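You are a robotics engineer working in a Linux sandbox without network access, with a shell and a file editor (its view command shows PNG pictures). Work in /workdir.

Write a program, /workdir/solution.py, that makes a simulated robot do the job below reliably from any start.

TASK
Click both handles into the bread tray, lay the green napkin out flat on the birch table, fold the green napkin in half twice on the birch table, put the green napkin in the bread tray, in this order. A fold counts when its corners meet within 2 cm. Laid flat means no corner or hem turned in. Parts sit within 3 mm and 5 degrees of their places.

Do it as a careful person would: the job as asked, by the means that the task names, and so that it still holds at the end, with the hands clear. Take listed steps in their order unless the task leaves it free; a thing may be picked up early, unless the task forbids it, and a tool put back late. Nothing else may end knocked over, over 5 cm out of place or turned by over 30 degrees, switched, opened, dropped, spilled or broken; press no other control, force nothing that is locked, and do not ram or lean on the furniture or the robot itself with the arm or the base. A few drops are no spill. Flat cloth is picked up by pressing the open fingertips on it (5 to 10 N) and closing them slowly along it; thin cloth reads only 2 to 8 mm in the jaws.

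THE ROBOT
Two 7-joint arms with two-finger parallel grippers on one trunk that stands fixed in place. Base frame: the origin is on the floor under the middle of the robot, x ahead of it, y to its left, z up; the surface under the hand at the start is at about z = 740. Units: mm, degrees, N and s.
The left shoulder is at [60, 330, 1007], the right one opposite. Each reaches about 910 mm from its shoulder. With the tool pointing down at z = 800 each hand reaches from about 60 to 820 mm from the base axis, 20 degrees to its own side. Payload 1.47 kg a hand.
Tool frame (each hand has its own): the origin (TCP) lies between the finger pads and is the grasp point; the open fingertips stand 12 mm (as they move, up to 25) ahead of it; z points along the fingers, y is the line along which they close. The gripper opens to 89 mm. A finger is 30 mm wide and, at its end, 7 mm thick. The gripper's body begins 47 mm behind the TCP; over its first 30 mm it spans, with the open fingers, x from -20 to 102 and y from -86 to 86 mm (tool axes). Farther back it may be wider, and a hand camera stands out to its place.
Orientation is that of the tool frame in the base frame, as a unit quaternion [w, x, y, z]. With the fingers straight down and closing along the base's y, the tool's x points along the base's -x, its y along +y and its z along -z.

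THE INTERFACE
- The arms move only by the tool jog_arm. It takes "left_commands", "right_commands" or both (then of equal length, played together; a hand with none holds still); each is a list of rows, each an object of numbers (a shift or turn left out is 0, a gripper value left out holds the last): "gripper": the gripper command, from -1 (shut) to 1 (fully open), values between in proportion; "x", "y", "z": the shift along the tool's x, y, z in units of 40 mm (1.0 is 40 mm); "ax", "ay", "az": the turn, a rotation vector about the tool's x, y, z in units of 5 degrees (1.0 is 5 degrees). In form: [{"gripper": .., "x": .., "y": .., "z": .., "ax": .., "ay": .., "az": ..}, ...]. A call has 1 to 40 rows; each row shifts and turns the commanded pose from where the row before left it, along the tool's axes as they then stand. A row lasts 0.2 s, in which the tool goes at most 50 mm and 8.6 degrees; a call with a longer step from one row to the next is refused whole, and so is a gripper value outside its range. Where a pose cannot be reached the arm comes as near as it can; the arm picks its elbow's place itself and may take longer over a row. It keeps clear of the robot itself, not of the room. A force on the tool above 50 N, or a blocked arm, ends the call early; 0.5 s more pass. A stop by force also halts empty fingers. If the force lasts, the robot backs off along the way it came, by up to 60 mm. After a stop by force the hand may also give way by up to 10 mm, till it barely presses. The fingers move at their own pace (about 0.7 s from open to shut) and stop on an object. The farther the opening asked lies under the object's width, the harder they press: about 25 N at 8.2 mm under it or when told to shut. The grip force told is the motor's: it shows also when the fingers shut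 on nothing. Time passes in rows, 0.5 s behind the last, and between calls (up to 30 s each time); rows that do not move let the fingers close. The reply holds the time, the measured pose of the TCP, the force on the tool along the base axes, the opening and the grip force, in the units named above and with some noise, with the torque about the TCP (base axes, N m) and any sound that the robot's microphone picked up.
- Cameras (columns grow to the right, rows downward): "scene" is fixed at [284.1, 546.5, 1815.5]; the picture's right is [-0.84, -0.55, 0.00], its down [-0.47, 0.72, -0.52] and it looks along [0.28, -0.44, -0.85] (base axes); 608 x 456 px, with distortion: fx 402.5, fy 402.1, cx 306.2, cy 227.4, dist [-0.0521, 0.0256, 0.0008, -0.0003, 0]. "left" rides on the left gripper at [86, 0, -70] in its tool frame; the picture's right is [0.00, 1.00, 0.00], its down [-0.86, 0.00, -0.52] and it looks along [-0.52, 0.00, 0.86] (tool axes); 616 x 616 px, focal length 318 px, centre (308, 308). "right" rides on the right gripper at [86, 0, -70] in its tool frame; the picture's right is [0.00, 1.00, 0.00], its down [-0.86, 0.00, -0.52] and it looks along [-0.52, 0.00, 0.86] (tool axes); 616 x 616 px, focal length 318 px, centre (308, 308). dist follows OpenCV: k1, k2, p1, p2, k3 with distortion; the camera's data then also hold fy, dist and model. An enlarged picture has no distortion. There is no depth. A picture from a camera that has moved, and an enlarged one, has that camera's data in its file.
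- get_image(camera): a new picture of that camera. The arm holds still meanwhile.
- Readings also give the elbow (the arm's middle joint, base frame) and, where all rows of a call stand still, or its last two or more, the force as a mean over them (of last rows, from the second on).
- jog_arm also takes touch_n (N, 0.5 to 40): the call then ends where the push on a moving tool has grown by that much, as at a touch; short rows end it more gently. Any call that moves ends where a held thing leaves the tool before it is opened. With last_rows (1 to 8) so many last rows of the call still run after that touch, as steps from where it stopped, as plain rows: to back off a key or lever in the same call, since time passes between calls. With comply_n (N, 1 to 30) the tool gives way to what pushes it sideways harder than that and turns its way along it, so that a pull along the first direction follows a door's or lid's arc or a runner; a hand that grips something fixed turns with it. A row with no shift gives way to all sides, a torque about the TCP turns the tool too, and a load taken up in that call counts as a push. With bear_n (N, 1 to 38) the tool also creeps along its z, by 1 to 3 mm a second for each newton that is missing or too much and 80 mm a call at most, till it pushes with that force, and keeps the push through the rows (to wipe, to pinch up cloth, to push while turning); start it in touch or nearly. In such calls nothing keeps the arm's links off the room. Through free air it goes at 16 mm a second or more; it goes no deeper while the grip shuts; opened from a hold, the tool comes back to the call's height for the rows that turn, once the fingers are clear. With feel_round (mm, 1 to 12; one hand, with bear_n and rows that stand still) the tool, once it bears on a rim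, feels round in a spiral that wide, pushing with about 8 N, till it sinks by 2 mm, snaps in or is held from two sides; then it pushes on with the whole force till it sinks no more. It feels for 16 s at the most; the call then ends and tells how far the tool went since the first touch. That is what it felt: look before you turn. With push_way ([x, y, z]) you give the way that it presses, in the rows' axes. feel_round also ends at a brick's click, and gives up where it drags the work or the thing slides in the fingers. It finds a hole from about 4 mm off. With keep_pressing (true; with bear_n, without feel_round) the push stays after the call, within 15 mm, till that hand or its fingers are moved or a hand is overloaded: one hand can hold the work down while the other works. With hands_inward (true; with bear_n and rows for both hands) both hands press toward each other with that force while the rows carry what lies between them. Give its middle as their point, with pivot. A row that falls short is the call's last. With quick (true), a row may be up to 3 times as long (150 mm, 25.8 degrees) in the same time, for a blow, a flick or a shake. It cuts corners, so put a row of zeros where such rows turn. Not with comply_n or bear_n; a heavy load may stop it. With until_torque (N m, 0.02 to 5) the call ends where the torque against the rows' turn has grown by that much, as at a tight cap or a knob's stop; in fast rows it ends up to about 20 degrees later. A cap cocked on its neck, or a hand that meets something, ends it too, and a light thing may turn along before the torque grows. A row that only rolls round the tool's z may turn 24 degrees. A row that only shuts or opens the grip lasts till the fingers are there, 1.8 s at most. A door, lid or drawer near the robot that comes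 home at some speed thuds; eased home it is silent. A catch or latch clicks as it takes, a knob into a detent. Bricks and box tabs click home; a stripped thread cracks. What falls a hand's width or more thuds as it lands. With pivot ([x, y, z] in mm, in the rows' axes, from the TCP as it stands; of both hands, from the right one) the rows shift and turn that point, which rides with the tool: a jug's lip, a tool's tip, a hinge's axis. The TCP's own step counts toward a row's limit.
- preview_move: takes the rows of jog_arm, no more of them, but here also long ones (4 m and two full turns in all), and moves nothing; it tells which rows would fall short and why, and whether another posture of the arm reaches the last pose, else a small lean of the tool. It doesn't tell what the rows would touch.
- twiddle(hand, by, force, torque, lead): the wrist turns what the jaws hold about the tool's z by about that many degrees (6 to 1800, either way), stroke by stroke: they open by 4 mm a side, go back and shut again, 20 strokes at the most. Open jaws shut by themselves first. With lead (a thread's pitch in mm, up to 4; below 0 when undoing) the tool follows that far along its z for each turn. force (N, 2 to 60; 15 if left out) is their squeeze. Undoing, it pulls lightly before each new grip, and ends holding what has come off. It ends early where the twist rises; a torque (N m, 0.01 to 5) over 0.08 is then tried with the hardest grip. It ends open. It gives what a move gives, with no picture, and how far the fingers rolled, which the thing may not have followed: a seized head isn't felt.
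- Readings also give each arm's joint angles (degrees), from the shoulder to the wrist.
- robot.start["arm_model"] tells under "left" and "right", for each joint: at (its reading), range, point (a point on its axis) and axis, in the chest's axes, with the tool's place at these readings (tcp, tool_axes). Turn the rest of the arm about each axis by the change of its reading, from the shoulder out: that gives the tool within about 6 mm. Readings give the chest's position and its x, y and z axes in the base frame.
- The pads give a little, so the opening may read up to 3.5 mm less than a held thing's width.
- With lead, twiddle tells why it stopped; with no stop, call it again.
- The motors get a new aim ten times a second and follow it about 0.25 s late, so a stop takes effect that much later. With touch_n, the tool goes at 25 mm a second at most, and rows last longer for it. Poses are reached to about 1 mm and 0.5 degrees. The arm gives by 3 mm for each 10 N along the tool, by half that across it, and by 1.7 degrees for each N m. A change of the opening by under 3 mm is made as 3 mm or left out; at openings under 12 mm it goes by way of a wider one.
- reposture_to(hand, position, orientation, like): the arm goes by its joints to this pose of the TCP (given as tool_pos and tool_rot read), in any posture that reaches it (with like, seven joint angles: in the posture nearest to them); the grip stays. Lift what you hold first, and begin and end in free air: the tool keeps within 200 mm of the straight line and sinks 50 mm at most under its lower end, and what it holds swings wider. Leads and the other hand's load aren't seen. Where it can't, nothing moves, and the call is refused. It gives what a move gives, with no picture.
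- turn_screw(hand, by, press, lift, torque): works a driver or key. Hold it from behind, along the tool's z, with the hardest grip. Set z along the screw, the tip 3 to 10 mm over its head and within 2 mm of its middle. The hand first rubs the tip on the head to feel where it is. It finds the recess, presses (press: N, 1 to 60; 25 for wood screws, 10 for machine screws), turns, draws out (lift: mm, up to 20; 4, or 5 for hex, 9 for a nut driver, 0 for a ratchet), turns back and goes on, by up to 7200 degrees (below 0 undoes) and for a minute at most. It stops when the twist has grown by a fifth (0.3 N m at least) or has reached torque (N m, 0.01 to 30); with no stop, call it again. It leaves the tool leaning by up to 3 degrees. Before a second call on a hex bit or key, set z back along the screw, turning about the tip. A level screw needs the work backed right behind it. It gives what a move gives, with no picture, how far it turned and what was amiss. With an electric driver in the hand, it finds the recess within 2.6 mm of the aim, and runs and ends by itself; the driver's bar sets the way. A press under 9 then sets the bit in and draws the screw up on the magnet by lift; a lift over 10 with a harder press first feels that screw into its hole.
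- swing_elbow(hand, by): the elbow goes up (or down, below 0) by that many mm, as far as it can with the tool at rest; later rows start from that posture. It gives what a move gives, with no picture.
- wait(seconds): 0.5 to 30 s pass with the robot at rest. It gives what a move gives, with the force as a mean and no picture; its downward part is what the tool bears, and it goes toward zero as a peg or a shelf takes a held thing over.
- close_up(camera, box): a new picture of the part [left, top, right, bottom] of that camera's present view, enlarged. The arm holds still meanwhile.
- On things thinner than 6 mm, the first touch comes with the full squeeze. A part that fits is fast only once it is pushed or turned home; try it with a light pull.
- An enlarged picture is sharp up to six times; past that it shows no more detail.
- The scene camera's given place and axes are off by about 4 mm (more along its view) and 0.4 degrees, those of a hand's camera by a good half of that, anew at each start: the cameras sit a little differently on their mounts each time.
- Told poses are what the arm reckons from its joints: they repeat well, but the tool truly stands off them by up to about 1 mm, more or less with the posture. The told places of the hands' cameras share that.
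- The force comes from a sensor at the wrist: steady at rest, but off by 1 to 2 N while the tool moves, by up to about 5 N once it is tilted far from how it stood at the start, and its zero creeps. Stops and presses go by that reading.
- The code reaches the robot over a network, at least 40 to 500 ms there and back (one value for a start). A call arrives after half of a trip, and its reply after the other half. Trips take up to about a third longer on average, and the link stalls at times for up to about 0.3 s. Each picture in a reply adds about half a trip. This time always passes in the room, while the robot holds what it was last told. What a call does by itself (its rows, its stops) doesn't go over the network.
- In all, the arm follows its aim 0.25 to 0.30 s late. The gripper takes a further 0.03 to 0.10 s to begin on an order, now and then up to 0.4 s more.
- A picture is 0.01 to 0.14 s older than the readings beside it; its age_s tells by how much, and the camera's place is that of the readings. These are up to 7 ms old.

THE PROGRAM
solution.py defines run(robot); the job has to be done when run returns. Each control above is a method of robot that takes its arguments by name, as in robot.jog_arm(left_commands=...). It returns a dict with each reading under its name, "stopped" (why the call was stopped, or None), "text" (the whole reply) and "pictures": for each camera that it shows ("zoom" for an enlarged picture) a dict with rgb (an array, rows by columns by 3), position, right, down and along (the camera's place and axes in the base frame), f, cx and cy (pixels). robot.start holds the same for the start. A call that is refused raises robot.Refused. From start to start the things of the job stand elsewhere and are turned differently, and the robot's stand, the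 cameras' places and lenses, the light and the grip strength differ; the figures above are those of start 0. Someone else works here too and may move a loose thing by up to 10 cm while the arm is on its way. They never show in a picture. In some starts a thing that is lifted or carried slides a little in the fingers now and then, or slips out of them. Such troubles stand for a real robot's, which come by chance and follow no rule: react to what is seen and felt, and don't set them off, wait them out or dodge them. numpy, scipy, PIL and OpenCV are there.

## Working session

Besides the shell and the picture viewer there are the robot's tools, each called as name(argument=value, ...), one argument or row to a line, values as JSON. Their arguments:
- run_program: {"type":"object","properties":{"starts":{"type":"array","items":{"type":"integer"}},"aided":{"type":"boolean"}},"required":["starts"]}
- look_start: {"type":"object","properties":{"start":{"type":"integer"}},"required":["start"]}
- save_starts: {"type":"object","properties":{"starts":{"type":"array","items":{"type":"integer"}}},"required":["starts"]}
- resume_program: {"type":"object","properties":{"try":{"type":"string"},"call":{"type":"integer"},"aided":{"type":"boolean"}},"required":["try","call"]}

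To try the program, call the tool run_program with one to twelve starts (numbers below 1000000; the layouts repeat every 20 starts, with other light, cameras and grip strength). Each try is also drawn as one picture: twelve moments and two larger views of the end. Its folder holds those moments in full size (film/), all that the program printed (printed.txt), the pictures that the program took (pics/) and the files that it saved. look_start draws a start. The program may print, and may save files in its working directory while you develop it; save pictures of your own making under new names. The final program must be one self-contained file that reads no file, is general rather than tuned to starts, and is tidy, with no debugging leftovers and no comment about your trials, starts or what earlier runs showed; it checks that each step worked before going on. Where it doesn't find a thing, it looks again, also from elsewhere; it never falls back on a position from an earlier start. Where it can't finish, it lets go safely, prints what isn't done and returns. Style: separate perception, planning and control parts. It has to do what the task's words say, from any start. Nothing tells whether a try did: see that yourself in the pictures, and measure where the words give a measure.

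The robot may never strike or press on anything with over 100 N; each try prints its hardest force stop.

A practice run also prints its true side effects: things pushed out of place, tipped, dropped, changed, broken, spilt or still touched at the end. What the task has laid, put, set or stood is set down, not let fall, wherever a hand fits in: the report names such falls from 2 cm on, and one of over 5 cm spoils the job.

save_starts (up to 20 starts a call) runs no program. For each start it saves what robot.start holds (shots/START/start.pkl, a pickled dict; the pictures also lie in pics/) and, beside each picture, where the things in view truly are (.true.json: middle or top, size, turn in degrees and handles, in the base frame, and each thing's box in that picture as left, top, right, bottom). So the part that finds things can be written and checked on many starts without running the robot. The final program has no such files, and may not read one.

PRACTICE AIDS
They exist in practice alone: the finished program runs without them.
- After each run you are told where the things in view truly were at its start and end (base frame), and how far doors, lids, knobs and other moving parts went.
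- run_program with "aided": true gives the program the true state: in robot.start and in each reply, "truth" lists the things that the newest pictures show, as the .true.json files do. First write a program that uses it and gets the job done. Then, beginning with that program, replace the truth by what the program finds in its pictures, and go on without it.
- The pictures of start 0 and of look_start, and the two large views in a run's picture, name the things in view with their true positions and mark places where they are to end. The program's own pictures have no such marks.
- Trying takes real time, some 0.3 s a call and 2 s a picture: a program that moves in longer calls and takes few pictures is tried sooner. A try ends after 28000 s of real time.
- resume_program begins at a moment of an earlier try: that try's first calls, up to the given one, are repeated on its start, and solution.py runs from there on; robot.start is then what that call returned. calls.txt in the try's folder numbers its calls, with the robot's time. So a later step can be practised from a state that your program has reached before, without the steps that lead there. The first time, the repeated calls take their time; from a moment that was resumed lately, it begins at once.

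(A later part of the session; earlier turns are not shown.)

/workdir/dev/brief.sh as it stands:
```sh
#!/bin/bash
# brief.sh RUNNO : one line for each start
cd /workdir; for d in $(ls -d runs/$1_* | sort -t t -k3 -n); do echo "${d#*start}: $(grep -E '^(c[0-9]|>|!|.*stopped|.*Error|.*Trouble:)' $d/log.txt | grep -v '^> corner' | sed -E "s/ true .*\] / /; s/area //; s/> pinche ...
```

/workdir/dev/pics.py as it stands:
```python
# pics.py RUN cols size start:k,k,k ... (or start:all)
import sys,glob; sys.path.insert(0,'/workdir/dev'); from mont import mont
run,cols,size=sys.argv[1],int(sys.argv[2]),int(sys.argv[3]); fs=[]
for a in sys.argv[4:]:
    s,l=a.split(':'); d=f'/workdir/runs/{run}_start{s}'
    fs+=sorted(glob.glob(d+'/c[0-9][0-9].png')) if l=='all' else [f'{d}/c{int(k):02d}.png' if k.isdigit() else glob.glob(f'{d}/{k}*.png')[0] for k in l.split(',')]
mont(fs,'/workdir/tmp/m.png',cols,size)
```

run_program(
  starts=[0,1,2,3,5,6,7,8,9,10,11,12],
  aided=true,
)

```text
start 0: the program ran to its end; ended at 229 s after 95 calls; force stops 0; side effects: none; picture: runs/030_start0/film.png
truly, at the start (base frame, mm): bread tray middle [411.0, -391.0, 756.0], turned -92.0 degrees; brass handle middle [626.0, -457.0, 779.0], turned 175.0 degrees; brass handle middle [636.0, -337.0, 779.0], turned 175.0 degrees; green napkin middle [487.0, 274.0, 763.0], its own corners [[402.0, 223.0, 741.0], [449.0, 339.0, 741.0], [429.0, 309.0, 795.0], [592.0, 179.0, 741.0]], 22% lying open; bread tray top [411.0, -391.0, 748.0], turned -92.0 degrees; handle block middle [631.0, -397.0, 753.0], turned -95.0 degrees
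truly, at the end (base frame, mm): bread tray middle [411.0, -391.0, 756.0], turned -92.0 degrees; brass handle middle [626.0, -457.0, 779.0], turned 175.0 degrees; brass handle middle [636.0, -337.0, 779.0], turned 175.0 degrees; green napkin middle [459.0, 72.0, 742.0], its own corners [[627.0, 253.0, 741.0], [278.0, 231.0, 741.0], [299.0, -119.0, 742.0], [609.0, -76.0, 741.0]], 94% lying open; birch table top [646.0, -330.0, 740.0], turned -90.0 degrees; bread tray top [411.0, -391.0, 748.0], turned -92.0 degrees; handle block middle [631.0, -397.0, 753.0], turned -95.0 degrees
Traceback (most recent call last):
  File "solution.py", line 1465, in run
    _run(robot)
    ~~~~^^^^^^^
  File "solution.py", line 1395, in run
    quad = job.flatten()
  File "solution.py", line 1202, in flatten
    raise Trouble("the napkin does not come to lie flat")
<run_path>.Trouble: the napkin does not come to lie flat

real 916 s;

start 1: the program ran to its end; ended at 208 s after 97 calls; force stops 0; side effects: none; picture: runs/030_start1/film.png
truly, at the start (base frame, mm): bread tray middle [364.0, -325.0, 756.0], turned -89.0 degrees; brass handle middle [565.0, -394.0, 779.0], turned 179.0 degrees; brass handle middle [568.0, -274.0, 779.0], turned 179.0 degrees; green napkin middle [505.0, 382.0, 761.0], its own corners [[407.0, 346.0, 741.0], [475.0, 445.0, 744.0], [465.0, 454.0, 743.0], [597.0, 286.0, 741.0]], 24% lying open; birch table top [596.0, -280.0, 740.0], turned -90.0 degrees; bread tray top [364.0, -325.0, 748.0], turned -89.0 degrees; handle block middle [566.0, -334.0, 753.0], turned -91.0 degrees
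truly, at the end (base frame, mm): bread tray middle [364.0, -325.0, 756.0], turned -89.0 degrees; brass handle middle [565.0, -394.0, 779.0], turned 179.0 degrees; brass handle middle [568.0, -274.0, 779.0], turned 179.0 degrees; green napkin middle [462.0, 44.0, 744.0], its own corners [[302.0, -47.0, 741.0], [559.0, -21.0, 752.0], [635.0, 195.0, 741.0], [293.0, 180.0, 751.0]], 72% lying open; bread tray top [364.0, -325.0, 748.0], turned -89.0 degrees; handle block middle [566.0, -334.0, 753.0], turned -91.0 degrees
Traceback (most recent call last):
  File "solution.py", line 1465, in run
    _run(robot)
    ~~~~^^^^^^^
  File "solution.py", line 1395, in run
    quad = job.flatten()
  File "solution.py", line 1202, in flatten
    raise Trouble("the napkin does not come to lie flat")
<run_path>.Trouble: the napkin does not come to lie flat

real 832 s;

start 2: the program ran to its end; ended at 227 s after 91 calls; force stops 0; side effects: none; picture: runs/030_start2/film.png
truly, at the start (base frame, mm): bread tray middle [408.0, -388.0, 756.0], turned -95.0 degrees; brass handle middle [631.0, -459.0, 779.0], turned -175.0 degrees; brass handle middle [620.0, -339.0, 779.0], turned -175.0 degrees; green napkin middle [501.0, 321.0, 761.0], its own corners [[408.0, 286.0, 741.0], [465.0, 387.0, 741.0], [472.0, 339.0, 752.0], [552.0, 218.0, 741.0]], 21% lying open; birch table top [646.0, -330.0, 740.0], turned -90.0 degrees; bread tray top [408.0, -388.0, 748.0], turned -95.0 degrees
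truly, at the end (base frame, mm): bread tray middle [408.0, -388.0, 756.0], turned -95.0 degrees; brass handle middle [631.0, -459.0, 779.0], turned -175.0 degrees; brass handle middle [620.0, -339.0, 779.0], turned -175.0 degrees; green napkin middle [462.0, 84.0, 742.0], its own corners [[288.0, -86.0, 742.0], [629.0, -67.0, 741.0], [636.0, 255.0, 743.0], [308.0, 191.0, 741.0]], 93% lying open; birch table top [646.0, -330.0, 740.0], turned -90.0 degrees; bread tray top [408.0, -388.0, 748.0], turned -95.0 degrees
Traceback (most recent call last):
  File "solution.py", line 1465, in run
    _run(robot)
    ~~~~^^^^^^^
  File "solution.py", line 1395, in run
    quad = job.flatten()
  File "solution.py", line 1202, in flatten
    raise Trouble("the napkin does not come to lie flat")
<run_path>.Trouble: the napkin does not come to lie flat

real 796 s;

start 3: the program ran to its end; ended at 184 s after 88 calls; force stops 0; side effects: none; picture: runs/030_start3/film.png
truly, at the start (base frame, mm): bread tray middle [419.0, -475.0, 756.0], turned -86.0 degrees; brass handle middle [643.0, -544.0, 779.0], turned -173.0 degrees; brass handle middle [630.0, -425.0, 779.0], turned -173.0 degrees; green napkin middle [584.0, 226.0, 761.0], its own corners [[503.0, 154.0, 741.0], [540.0, 271.0, 742.0], [533.0, 302.0, 764.0], [720.0, 163.0, 741.0]], 23% lying open; birch table top [646.0, -430.0, 740.0], turned -90.0 degrees; bread tray top [419.0, -475.0, 748.0], turned -86.0 degrees
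truly, at the end (base frame, mm): bread tray middle [419.0, -475.0, 756.0], turned -86.0 degrees; brass handle middle [643.0, -544.0, 779.0], turned -173.0 degrees; brass handle middle [630.0, -425.0, 779.0], turned -173.0 degrees; green napkin middle [471.0, 75.0, 742.0], its own corners [[305.0, 264.0, 741.0], [293.0, -88.0, 741.0], [636.0, -103.0, 747.0], [632.0, 226.0, 741.0]], 94% lying open; bread tray top [419.0, -475.0, 748.0], turned -86.0 degrees; handle block middle [637.0, -485.0, 753.0], turned -83.0 degrees
Traceback (most recent call last):
  File "solution.py", line 1465, in run
    _run(robot)
    ~~~~^^^^^^^
  File "solution.py", line 1395, in run
    quad = job.flatten()
  File "solution.py", line 1202, in flatten
    raise Trouble("the napkin does not come to lie flat")
<run_path>.Trouble: the napkin does not come to lie flat

real 778 s;

start 5: the program ran to its end; ended at 349 s after 170 calls; force stops 0; side effects: none; picture: runs/030_start5/film.png
truly, at the start (base frame, mm): bread tray middle [371.0, -448.0, 756.0], turned -88.0 degrees; brass handle middle [566.0, -495.0, 779.0], turned -180.0 degrees; brass handle middle [566.0, -375.0, 779.0], turned -180.0 degrees; green napkin middle [489.0, 204.0, 760.0], its own corners [[395.0, 158.0, 741.0], [465.0, 267.0, 741.0], [457.0, 260.0, 755.0], [620.0, 93.0, 741.0]], 26% lying open; birch table top [596.0, -380.0, 740.0], turned -90.0 degrees; bread tray top [371.0, -448.0, 748.0], turned -88.0 degrees
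truly, at the end (base frame, mm): bread tray middle [371.0, -448.0, 756.0], turned -88.0 degrees; brass handle middle [566.0, -495.0, 779.0], turned -180.0 degrees; brass handle middle [566.0, -375.0, 779.0], turned -180.0 degrees; green napkin middle [506.0, 110.0, 744.0], its own corners [[617.0, -66.0, 741.0], [351.0, -22.0, 754.0], [379.0, 302.0, 741.0], [648.0, 204.0, 741.0]], 77% lying open; birch table top [596.0, -380.0, 740.0], turned -90.0 degrees; bread tray top [371.0, -448.0, 748.0], turned -88.0 degrees; handle block middle [566.0, -435.0, 753.0], turned -90.0 degrees
Traceback (most recent call last):
  File "solution.py", line 1465, in run
    _run(robot)
    ~~~~^^^^^^^
  File "solution.py", line 1395, in run
    quad = job.flatten()
  File "solution.py", line 1202, in flatten
    raise Trouble("the napkin does not come to lie flat")
<run_path>.Trouble: the napkin does not come to lie flat

real 1519 s;

start 6: the program ran to its end; ended at 299 s after 136 calls; force stops 0; side effects: none; picture: runs/030_start6/film.png
truly, at the start (base frame, mm): bread tray middle [365.0, -438.0, 756.0], turned -87.0 degrees; brass handle middle [558.0, -503.0, 779.0], turned -179.0 degrees; brass handle middle [555.0, -383.0, 779.0], turned -179.0 degrees; green napkin middle [496.0, 260.0, 759.0], its own corners [[384.0, 226.0, 741.0], [466.0, 333.0, 742.0], [448.0, 347.0, 757.0], [534.0, 135.0, 741.0]], 22% lying open; birch table top [596.0, -380.0, 740.0], turned -90.0 degrees; bread tray top [365.0, -438.0, 748.0], turned -87.0 degrees; handle block middle [557.0, -443.0, 753.0], turned -89.0 degrees
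truly, at the end (base frame, mm): bread tray middle [365.0, -438.0, 756.0], turned -87.0 degrees; brass handle middle [558.0, -503.0, 779.0], turned -179.0 degrees; brass handle middle [555.0, -383.0, 779.0], turned -179.0 degrees; green napkin middle [458.0, 77.0, 744.0], its own corners [[281.0, -32.0, 741.0], [592.0, -70.0, 748.0], [606.0, 186.0, 746.0], [331.0, 207.0, 745.0]], 83% lying open; birch table top [596.0, -380.0, 740.0], turned -90.0 degrees; bread tray top [365.0, -438.0, 748.0], turned -87.0 degrees
Traceback (most recent call last):
  File "solution.py", line 1465, in run
    _run(robot)
    ~~~~^^^^^^^
  File "solution.py", line 1395, in run
    quad = job.flatten()
  File "solution.py", line 1202, in flatten
    raise Trouble("the napkin does not come to lie flat")
<run_path>.Trouble: the napkin does not come to lie flat

real 1156 s;

start 7: the program ran to its end; ended at 286 s after 133 calls; force stops 0; side effects: none; picture: runs/030_start7/film.png
truly, at the start (base frame, mm): bread tray middle [359.0, -350.0, 756.0], turned -84.0 degrees; brass handle middle [586.0, -410.0, 779.0], turned -167.0 degrees; brass handle middle [559.0, -293.0, 779.0], turned -167.0 degrees; green napkin middle [513.0, 373.0, 761.0], its own corners [[432.0, 320.0, 741.0], [472.0, 429.0, 742.0], [465.0, 409.0, 775.0], [659.0, 320.0, 744.0]], 22% lying open; birch table top [596.0, -280.0, 740.0], turned -90.0 degrees; bread tray top [359.0, -350.0, 748.0], turned -84.0 degrees; handle block middle [573.0, -351.0, 753.0], turned -77.0 degrees
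truly, at the end (base frame, mm): bread tray middle [359.0, -350.0, 756.0], turned -84.0 degrees; brass handle middle [586.0, -410.0, 779.0], turned -167.0 degrees; brass handle middle [559.0, -293.0, 779.0], turned -167.0 degrees; green napkin middle [463.0, 84.0, 742.0], its own corners [[283.0, -75.0, 743.0], [614.0, -74.0, 741.0], [633.0, 254.0, 753.0], [297.0, 259.0, 741.0]], 94% lying open; birch table top [596.0, -280.0, 740.0], turned -90.0 degrees; bread tray top [359.0, -350.0, 748.0], turned -84.0 degrees; handle block middle [573.0, -351.0, 753.0], turned -77.0 degrees
Traceback (most recent call last):
  File "solution.py", line 1465, in run
    _run(robot)
    ~~~~^^^^^^^
  File "solution.py", line 1395, in run
    quad = job.flatten()
  File "solution.py", line 1202, in flatten
    raise Trouble("the napkin does not come to lie flat")
<run_path>.Trouble: the napkin does not come to lie flat

real 1054 s;

start 8: the program ran to its end; ended at 191 s after 80 calls; force stops 0; side effects: none; picture: runs/030_start8/film.png
truly, at the start (base frame, mm): bread tray middle [389.0, -426.0, 756.0], turned -91.0 degrees; brass handle middle [587.0, -496.0, 779.0], turned -176.0 degrees; brass handle middle [579.0, -376.0, 779.0], turned -176.0 degrees; green napkin middle [499.0, 232.0, 759.0], its own corners [[411.0, 167.0, 741.0], [447.0, 289.0, 741.0], [435.0, 319.0, 771.0], [658.0, 167.0, 741.0]], 30% lying open; birch table top [596.0, -380.0, 740.0], turned -90.0 degrees; bread tray top [389.0, -426.0, 748.0], turned -91.0 degrees; handle block middle [583.0, -436.0, 753.0], turned -86.0 degrees
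truly, at the end (base frame, mm): bread tray middle [389.0, -426.0, 756.0], turned -91.0 degrees; brass handle middle [587.0, -496.0, 779.0], turned -176.0 degrees; brass handle middle [579.0, -376.0, 779.0], turned -176.0 degrees; green napkin middle [474.0, 69.0, 743.0], its own corners [[633.0, 236.0, 741.0], [657.0, -43.0, 741.0], [343.0, -128.0, 744.0], [297.0, 205.0, 740.0]], 89% lying open; bread tray top [389.0, -426.0, 748.0], turned -91.0 degrees; handle block middle [583.0, -436.0, 753.0], turned -86.0 degrees
Traceback (most recent call last):
  File "solution.py", line 1465, in run
    _run(robot)
    ~~~~^^^^^^^
  File "solution.py", line 1395, in run
    quad = job.flatten()
  File "solution.py", line 1202, in flatten
    raise Trouble("the napkin does not come to lie flat")
<run_path>.Trouble: the napkin does not come to lie flat

real 714 s;

start 9: the program ran to its end; ended at 223 s after 101 calls; force stops 0; side effects: none; picture: runs/030_start9/film.png
truly, at the start (base frame, mm): bread tray middle [356.0, -317.0, 756.0], turned -96.0 degrees; brass handle middle [582.0, -409.0, 779.0], turned -175.0 degrees; brass handle middle [571.0, -289.0, 779.0], turned -175.0 degrees; green napkin middle [470.0, 330.0, 760.0], its own corners [[381.0, 290.0, 741.0], [422.0, 406.0, 741.0], [448.0, 357.0, 774.0], [529.0, 254.0, 741.0]], 23% lying open; birch table top [596.0, -280.0, 740.0], turned -90.0 degrees; bread tray top [356.0, -317.0, 748.0], turned -96.0 degrees; handle block middle [576.0, -349.0, 753.0], turned -85.0 degrees
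truly, at the end (base frame, mm): bread tray middle [356.0, -317.0, 756.0], turned -96.0 degrees; brass handle middle [582.0, -409.0, 779.0], turned -175.0 degrees; brass handle middle [571.0, -289.0, 779.0], turned -175.0 degrees; green napkin middle [460.0, 67.0, 743.0], its own corners [[631.0, -106.0, 741.0], [319.0, -51.0, 741.0], [281.0, 229.0, 741.0], [569.0, 189.0, 741.0]], 87% lying open; birch table top [596.0, -280.0, 740.0], turned -90.0 degrees; bread tray top [356.0, -317.0, 748.0], turned -96.0 degrees; handle block middle [576.0, -349.0, 753.0], turned -85.0 degrees
Traceback (most recent call last):
  File "solution.py", line 1465, in run
    _run(robot)
    ~~~~^^^^^^^
  File "solution.py", line 1395, in run
    quad = job.flatten()
  File "solution.py", line 1202, in flatten
    raise Trouble("the napkin does not come to lie flat")
<run_path>.Trouble: the napkin does not come to lie flat

real 874 s;

start 10: the program ran to its end; ended at 211 s after 93 calls; force stops 0; side effects: none; picture: runs/030_start10/film.png
truly, at the start (base frame, mm): bread tray middle [424.0, -365.0, 756.0], turned -86.0 degrees; brass handle middle [641.0, -438.0, 779.0], turned -174.0 degrees; brass handle middle [629.0, -319.0, 779.0], turned -174.0 degrees; green napkin middle [582.0, 310.0, 760.0], its own corners [[475.0, 271.0, 741.0], [555.0, 379.0, 743.0], [578.0, 362.0, 757.0], [695.0, 193.0, 741.0]], 27% lying open; birch table top [646.0, -330.0, 740.0], turned -90.0 degrees; bread tray top [424.0, -365.0, 748.0], turned -86.0 degrees; handle block middle [635.0, -379.0, 753.0], turned -84.0 degrees
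truly, at the end (base frame, mm): bread tray middle [424.0, -365.0, 756.0], turned -86.0 degrees; brass handle middle [641.0, -438.0, 779.0], turned -174.0 degrees; brass handle middle [629.0, -319.0, 779.0], turned -174.0 degrees; green napkin middle [463.0, 74.0, 742.0], its own corners [[629.0, -108.0, 743.0], [612.0, 201.0, 741.0], [287.0, 242.0, 741.0], [286.0, -84.0, 741.0]], 93% lying open; birch table top [646.0, -330.0, 740.0], turned -90.0 degrees; bread tray top [424.0, -365.0, 748.0], turned -86.0 degrees
Traceback (most recent call last):
  File "solution.py", line 1465, in run
    _run(robot)
    ~~~~^^^^^^^
  File "solution.py", line 1395, in run
    quad = job.flatten()
  File "solution.py", line 1202, in flatten
    raise Trouble("the napkin does not come to lie flat")
<run_path>.Trouble: the napkin does not come to lie flat

real 764 s;

start 11: the program ran to its end; ended at 200 s after 93 calls; force stops 0; side effects: none; picture: runs/030_start11/film.png
truly, at the start (base frame, mm): bread tray middle [415.0, -474.0, 756.0], turned -84.0 degrees; brass handle middle [611.0, -550.0, 779.0], turned -177.0 degrees; brass handle middle [606.0, -431.0, 779.0], turned -177.0 degrees; green napkin middle [498.0, 195.0, 760.0], its own corners [[391.0, 143.0, 741.0], [434.0, 225.0, 741.0], [470.0, 243.0, 762.0], [642.0, 115.0, 741.0]], 29% lying open; birch table top [646.0, -430.0, 740.0], turned -90.0 degrees; bread tray top [415.0, -474.0, 748.0], turned -84.0 degrees
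truly, at the end (base frame, mm): bread tray middle [415.0, -474.0, 756.0], turned -84.0 degrees; brass handle middle [611.0, -550.0, 779.0], turned -177.0 degrees; brass handle middle [606.0, -431.0, 779.0], turned -177.0 degrees; green napkin middle [462.0, 78.0, 743.0], its own corners [[285.0, -96.0, 744.0], [629.0, -90.0, 744.0], [626.0, 260.0, 743.0], [288.0, 253.0, 741.0]], 92% lying open; birch table top [646.0, -430.0, 740.0], turned -90.0 degrees; bread tray top [415.0, -474.0, 748.0], turned -84.0 degrees
Traceback (most recent call last):
  File "solution.py", line 1465, in run
    _run(robot)
    ~~~~^^^^^^^
  File "solution.py", line 1395, in run
    quad = job.flatten()
  File "solution.py", line 1202, in flatten
    raise Trouble("the napkin does not come to lie flat")
<run_path>.Trouble: the napkin does not come to lie flat

real 803 s;

start 12: the program ran to its end; ended at 198 s after 93 calls; force stops 0; side effects: none; picture: runs/030_start12/film.png
truly, at the start (base frame, mm): bread tray middle [379.0, -484.0, 756.0], turned -84.0 degrees; brass handle middle [583.0, -563.0, 779.0], turned -179.0 degrees; brass handle middle [581.0, -443.0, 779.0], turned -179.0 degrees; green napkin middle [462.0, 168.0, 761.0], its own corners [[370.0, 119.0, 741.0], [414.0, 233.0, 741.0], [447.0, 192.0, 771.0], [514.0, 76.0, 741.0]], 21% lying open; birch table top [596.0, -430.0, 740.0], turned -90.0 degrees; bread tray top [379.0, -484.0, 748.0], turned -84.0 degrees; handle block middle [582.0, -503.0, 753.0], turned -89.0 degrees
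truly, at the end (base frame, mm): bread tray middle [379.0, -484.0, 756.0], turned -84.0 degrees; brass handle middle [583.0, -563.0, 779.0], turned -179.0 degrees; brass handle middle [581.0, -443.0, 779.0], turned -179.0 degrees; green napkin middle [458.0, 87.0, 742.0], its own corners [[285.0, -84.0, 741.0], [290.0, 253.0, 741.0], [621.0, 266.0, 741.0], [607.0, -66.0, 741.0]], 96% lying open; birch table top [596.0, -430.0, 740.0], turned -90.0 degrees; bread tray top [379.0, -484.0, 748.0], turned -84.0 degrees
Traceback (most recent call last):
  File "solution.py", line 1465, in run
    _run(robot)
    ~~~~^^^^^^^
  File "solution.py", line 1395, in run
    quad = job.flatten()
  File "solution.py", line 1202, in flatten
    raise Trouble("the napkin does not come to lie flat")
<run_path>.Trouble: the napkin does not come to lie flat

real 785 s;
```

```bash
cd /workdir; dev/brief.sh 030
```

```text
0: c01=0.22;shake_out;Pl2.0;c02=0.27;Pr2.7;hang 0.0 480.0;STOP in row 15 (right hand): ;lay 1.0 300.4;c03=0.53;Pl2.0;hang 0.0 350.0;STOP in row 4 (right hand): t;lay -1.0;c04=0.58;relay pair 0.85 347 66 1;Pl2.0, r2.0;hang 66.7;lay 1.0;c05=0.87;relay pair 1.10 346 89 -1;Pl2.0, r2.0;hang 89.8;lay -1.0;c06=0.96;relay pair 1.06 331 0 -1;Pl2.0, r1.6;hang -0.1;lay -1.0;c07=0.92;relay pair 0.96 306 0 -1;Pl2.0, r1.6;hang -0.5 350.0;STOP in row 10 (left hand): t;lay -1.0;<run_path>.Trouble: the napkin does not come to lie flat;
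1: c01=0.24;c02=0.24;shake_out;Pl2.8;c03=0.32;Pr0.0;c04=0.33;Pr2.1;hang 0.0 480.0;STOP in row 20 (right hand): ;lay 1.0 286.2;c05=0.46;Pl2.1;hang 0.0 350.0;STOP in row 5 (right hand): t;lay -1.0;c06=0.94;relay pair 0.74 350 0 1;Pl2.1, r0.0;c07=0.93;relay pair 0.81 329 0 1;Pl1.6, r2.1;hang 0.1;lay 1.0;c08=0.95;relay pair 0.90 355 11 -1;Pl2.3, r0.7;c09=0.94;relay pair 0.67 260 3 -1;Pl2.1, r2.1;hang 3.2 350.0;STOP in row 5 (left hand): th;lay -1.0;<run_path>.Trouble: the napkin does not come to lie flat;
2: c01=0.21;shake_out;Pl1.9;c02=0.4;Pr1.1;hang 0.0 480.0;STOP in row 18 (right hand): ;lay 1.0 263.0;c03=0.48;Pl1.5;hang 0.0 350.0;STOP in row 7 (right hand): t;lay -1.0;c04=0.93;relay pair 1.06 349 4 1;Pl1.5, r1.1;hang 5.0;lay 1.0;c05=0.96;relay pair 1.21 317 0 1;Pl1.9, r1.9;hang -0.5 350.0;STOP in row 6 (right hand): t;lay 1.0;c06=0.94;relay pair 0.91 341 0 -1;Pl1.9, r1.9;hang -0.3;lay -1.0;c07=0.95;relay pair 1.02 342 1 1;Pl1.9, r1.1;hang 1.1;lay 1.0;<run_path>.Trouble: the napkin does not come to lie flat;
3: c01=0.23;c02=0.23;shake_out;Pl3.7;c03=0.33;Pr1.9;hang 0.0 480.0;STOP in row 13 (left hand): t;lay 1.0 294.4;c04=0.38;Pl1.9;hang 0.0 350.0;STOP in row 7 (right hand): t;lay -1.0;c05=0.94;relay pair 0.73 317 -1 -1;Pl1.9, r2.5;hang -2.0 350.0;STOP in row 4 (right hand): t;lay -1.0;c06=0.95;relay pair 0.84 353 -1 1;Pl1.9, r1.6;hang -1.6;lay 1.0;c07=0.96;relay pair 1.13 344 1 -1;Pl1.9, r0.0;c08=0.95;relay pair 1.25 330 1 -1;Pl1.9, r0.0;<run_path>.Trouble: the napkin does not come to lie flat;
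5: c01=0.26;c02=0.26;shake_out;Pl1.8;c03=0.38;Pr1.8;hang 0.0 480.0;STOP in row 7 (left hand): th;lay 1.0 274.1;c04=0.39;Pl2.4;hang 0.0 350.0;STOP in row 9 (left hand): th;lay -1.0;c05=0.42;c06=0.42;shake_out;Pl0.0;c07=0.42;shake_out;Pl2.4;c08=0.18;Pr3.8;hang 0.0 480.0;STOP in row 11 (left hand): t;lay 1.0 350.0;c09=0.28;Pl2.1;hang 0.0 350.0;lay -1.0;c10=0.22;c11=0.22;shake_out;Pl2.8;c12=0.27;Pr2.1;hang 0.0 480.0;STOP in row 9 (left hand): th;lay 1.0 284.6;c13=0.43;Pl2.8;hang 0.0 350.0;STOP in row 5 (left hand): th;lay -1.0;c14=0.36;c15=0.36;shake_out;Pl1.8;c16=0.25;Pr1.8;hang 0.0 480.0;STOP in row 9 (left hand): th;lay 1.0 258.1;c17=0.48;Pl8.0;hang 0.0 350.0;STOP in row 4 (left hand): th;lay -1.0;<run_path>.Trouble: the napkin does not come to lie flat;
6: c01=0.22;shake_out;Pl2.8;c02=0.24;Pr4.7;hang 0.0 480.0;STOP in row 19 (left hand): t;lay 1.0 299.4;c03=0.36;c04=0.37;c05=0.37;shake_out;Pl1.2;c06=0.3;Pr1.6;hang 0.0 480.0;STOP in row 8 (left hand): th;lay 1.0 277.9;c07=0.25;Pl5.9;hang 0.0 350.0;STOP in row 3 (right hand): t;lay -1.0;c08=0.53;c09=0.53;shake_out;Pl1.6;c10=0.33;Pr1.6;hang 0.0 480.0;STOP in row 8 (left hand): th;lay 1.0 312.3;c11=0.61;Pl1.9;hang 0.0 350.0;STOP in row 6 (right hand): t;lay -1.0;c12=0.83;c13=0.83;relay pair 0.52 300 68 1;Pl0.0, r1.9;c14=0.83;relay pair 0.48 283 68 1;Pl0.9, r1.9;hang 68.8 350.0;STOP in row 6 (left hand): th;lay 1.0;<run_path>.Trouble: the napkin does not come to lie flat;
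7: c01=0.22;c02=0.22;shake_out;Pl2.1;c03=0.35;Pr2.7;hang 0.0 480.0;STOP in row 6 (left hand): th;lay 1.0 336.3;c04=0.61;Pl2.1;hang 0.0 350.0;STOP in row 6 (left hand): th;lay -1.0;c05=0.56;c06=0.56;shake_out;Pl2.1;c07=0.32;Pr2.1;hang 0.0 480.0;STOP in row 9 (left hand): th;lay 1.0 273.0;c08=0.52;Pl0.0;c09=0.53;Pl1.7;hang 0.0 350.0;STOP in row 3 (right hand): t;lay -1.0;c10=0.8;relay pair 1.31 350 -18 1;Pl1.7, r2.1;hang -18.9;lay 1.0;c11=0.94;relay pair 1.08 342 1 1;Pl2.1, r1.7;hang 1.3;lay 1.0;c12=0.95;relay pair 1.04 344 0 1;Pl1.7, r1.7;hang -0.0;lay 1.0;<run_path>.Trouble: the napkin does not come to lie flat;
8: c01=0.3;shake_out;Pl2.0;c02=0.3;Pr2.0;hang 0.0 480.0;STOP in row 12 (left hand): t;lay 1.0 283.6;c03=0.5;Pl2.0;hang 0.0 350.0;STOP in row 4 (right hand): t;lay -1.0;c04=0.9;relay pair 0.53 294 77 -1;Pl2.9, r0.0;c05=0.88;relay pair 0.44 324 3 -1;Pl1.6, r2.3;hang 3.1 350.0;STOP in row 4 (left hand): th;lay -1.0;c06=0.91;relay pair 0.69 302 0 -1;Pl2.0, r0.0;c07=0.89;relay pair 0.78 337 76 -1;Pl2.0, r0.0;<run_path>.Trouble: the napkin does not come to lie flat;
9: c01=0.23;c02=0.23;shake_out;Pl2.7;c03=0.26;Pr1.9;hang 0.0 480.0;STOP in row 10 (right hand): ;lay 1.0 317.2;c04=0.3;Pl2.4;hang 0.0 350.0;STOP in row 5 (left hand): th;lay -1.0;c05=0.61;c06=0.61;relay pair 0.92 324 -27 1;Pl1.9, r1.6;hang -27.7 350.0;STOP in row 7 (left hand): th;lay 1.0;c07=0.91;relay pair 0.94 323 92 -1;Pl1.9, r1.9;hang 92.2 350.0;STOP in row 5 (right hand): t;lay -1.0;c08=0.91;relay pair 0.85 351 81 -1;Pl1.9, r1.6;hang 81.7;lay -1.0;c09=0.91;relay pair 0.50 320 7 1;Pl1.6, r1.9;hang 7.4 350.0;STOP in row 6 (left hand): th;lay 1.0;<run_path>.Trouble: the napkin does not come to lie flat;
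10: c01=0.27;c02=0.27;shake_out;Pl2.4;c03=0.36;Pr2.4;hang 0.0 480.0;STOP in row 15 (right hand): ;lay 1.0 275.1;c04=0.49;Pl1.9;hang 0.0 350.0;STOP in row 4 (right hand): t;lay -1.0;c05=0.91;relay pair 0.98 339 -9 1;STOP in row 3 (right hand): t;Pl1.9, r0.0;c06=0.9;relay pair 1.17 326 -9 1;Pl1.9, r1.7;hang -9.9;lay 1.0;c07=0.93;relay pair 1.39 337 0 1;Pl1.9, r1.9;hang -0.4;lay 1.0;c08=0.92;relay pair 1.14 347 87 1;Pl1.9, r1.9;hang 87.4;lay 1.0;<run_path>.Trouble: the napkin does not come to lie flat;
11: c01=0.29;c02=0.29;shake_out;Pl2.2;c03=0.26;Pr1.4;hang 0.0 480.0;STOP in row 17 (right hand): ;lay 1.0 265.8;c04=0.47;Pl2.2;hang 0.0 350.0;STOP in row 6 (right hand): t;lay -1.0;c05=0.96;relay pair 1.34 355 -3 1;Pl2.2, r0.7;c06=0.95;relay pair 1.33 330 -2 1;Pl1.4, r2.2;hang -2.6;lay 1.0;c07=0.91;relay pair 0.95 334 -1 1;Pl1.4, r1.4;hang -1.8;lay 1.0;c08=0.93;relay pair 0.91 327 1 1;Pl2.2, r2.2;hang 1.5;lay 1.0;<run_path>.Trouble: the napkin does not come to lie flat;
12: c01=0.21;c02=0.21;shake_out;Pl0.0;c03=0.21;shake_out;Pl2.1;c04=0.22;Pr2.1;hang 0.0 480.0;STOP in row 15 (right hand): ;lay 1.0 336.0;c05=0.39;Pl1.6;hang 0.0 350.0;STOP in row 4 (right hand): t;lay -1.0;c06=0.91;relay pair 1.37 350 -12 1;Pl2.1, r2.1;hang -12.2;lay 1.0;c07=0.94;relay pair 1.15 349 1 -1;Pl2.1, r1.6;hang 1.9;lay -1.0;c08=0.95;relay pair 1.10 345 91 1;Pl1.6, r2.1;hang 91.0;lay 1.0;<run_path>.Trouble: the napkin does not come to lie flat;
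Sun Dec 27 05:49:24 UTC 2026
```

```bash
cd /workdir; python3 dev/pics.py 030 4 440 11:5,6,7,8 12:6,7,8,8 2:4,5,6,7 10:5,6,7,8
```

```text
(no output)
```

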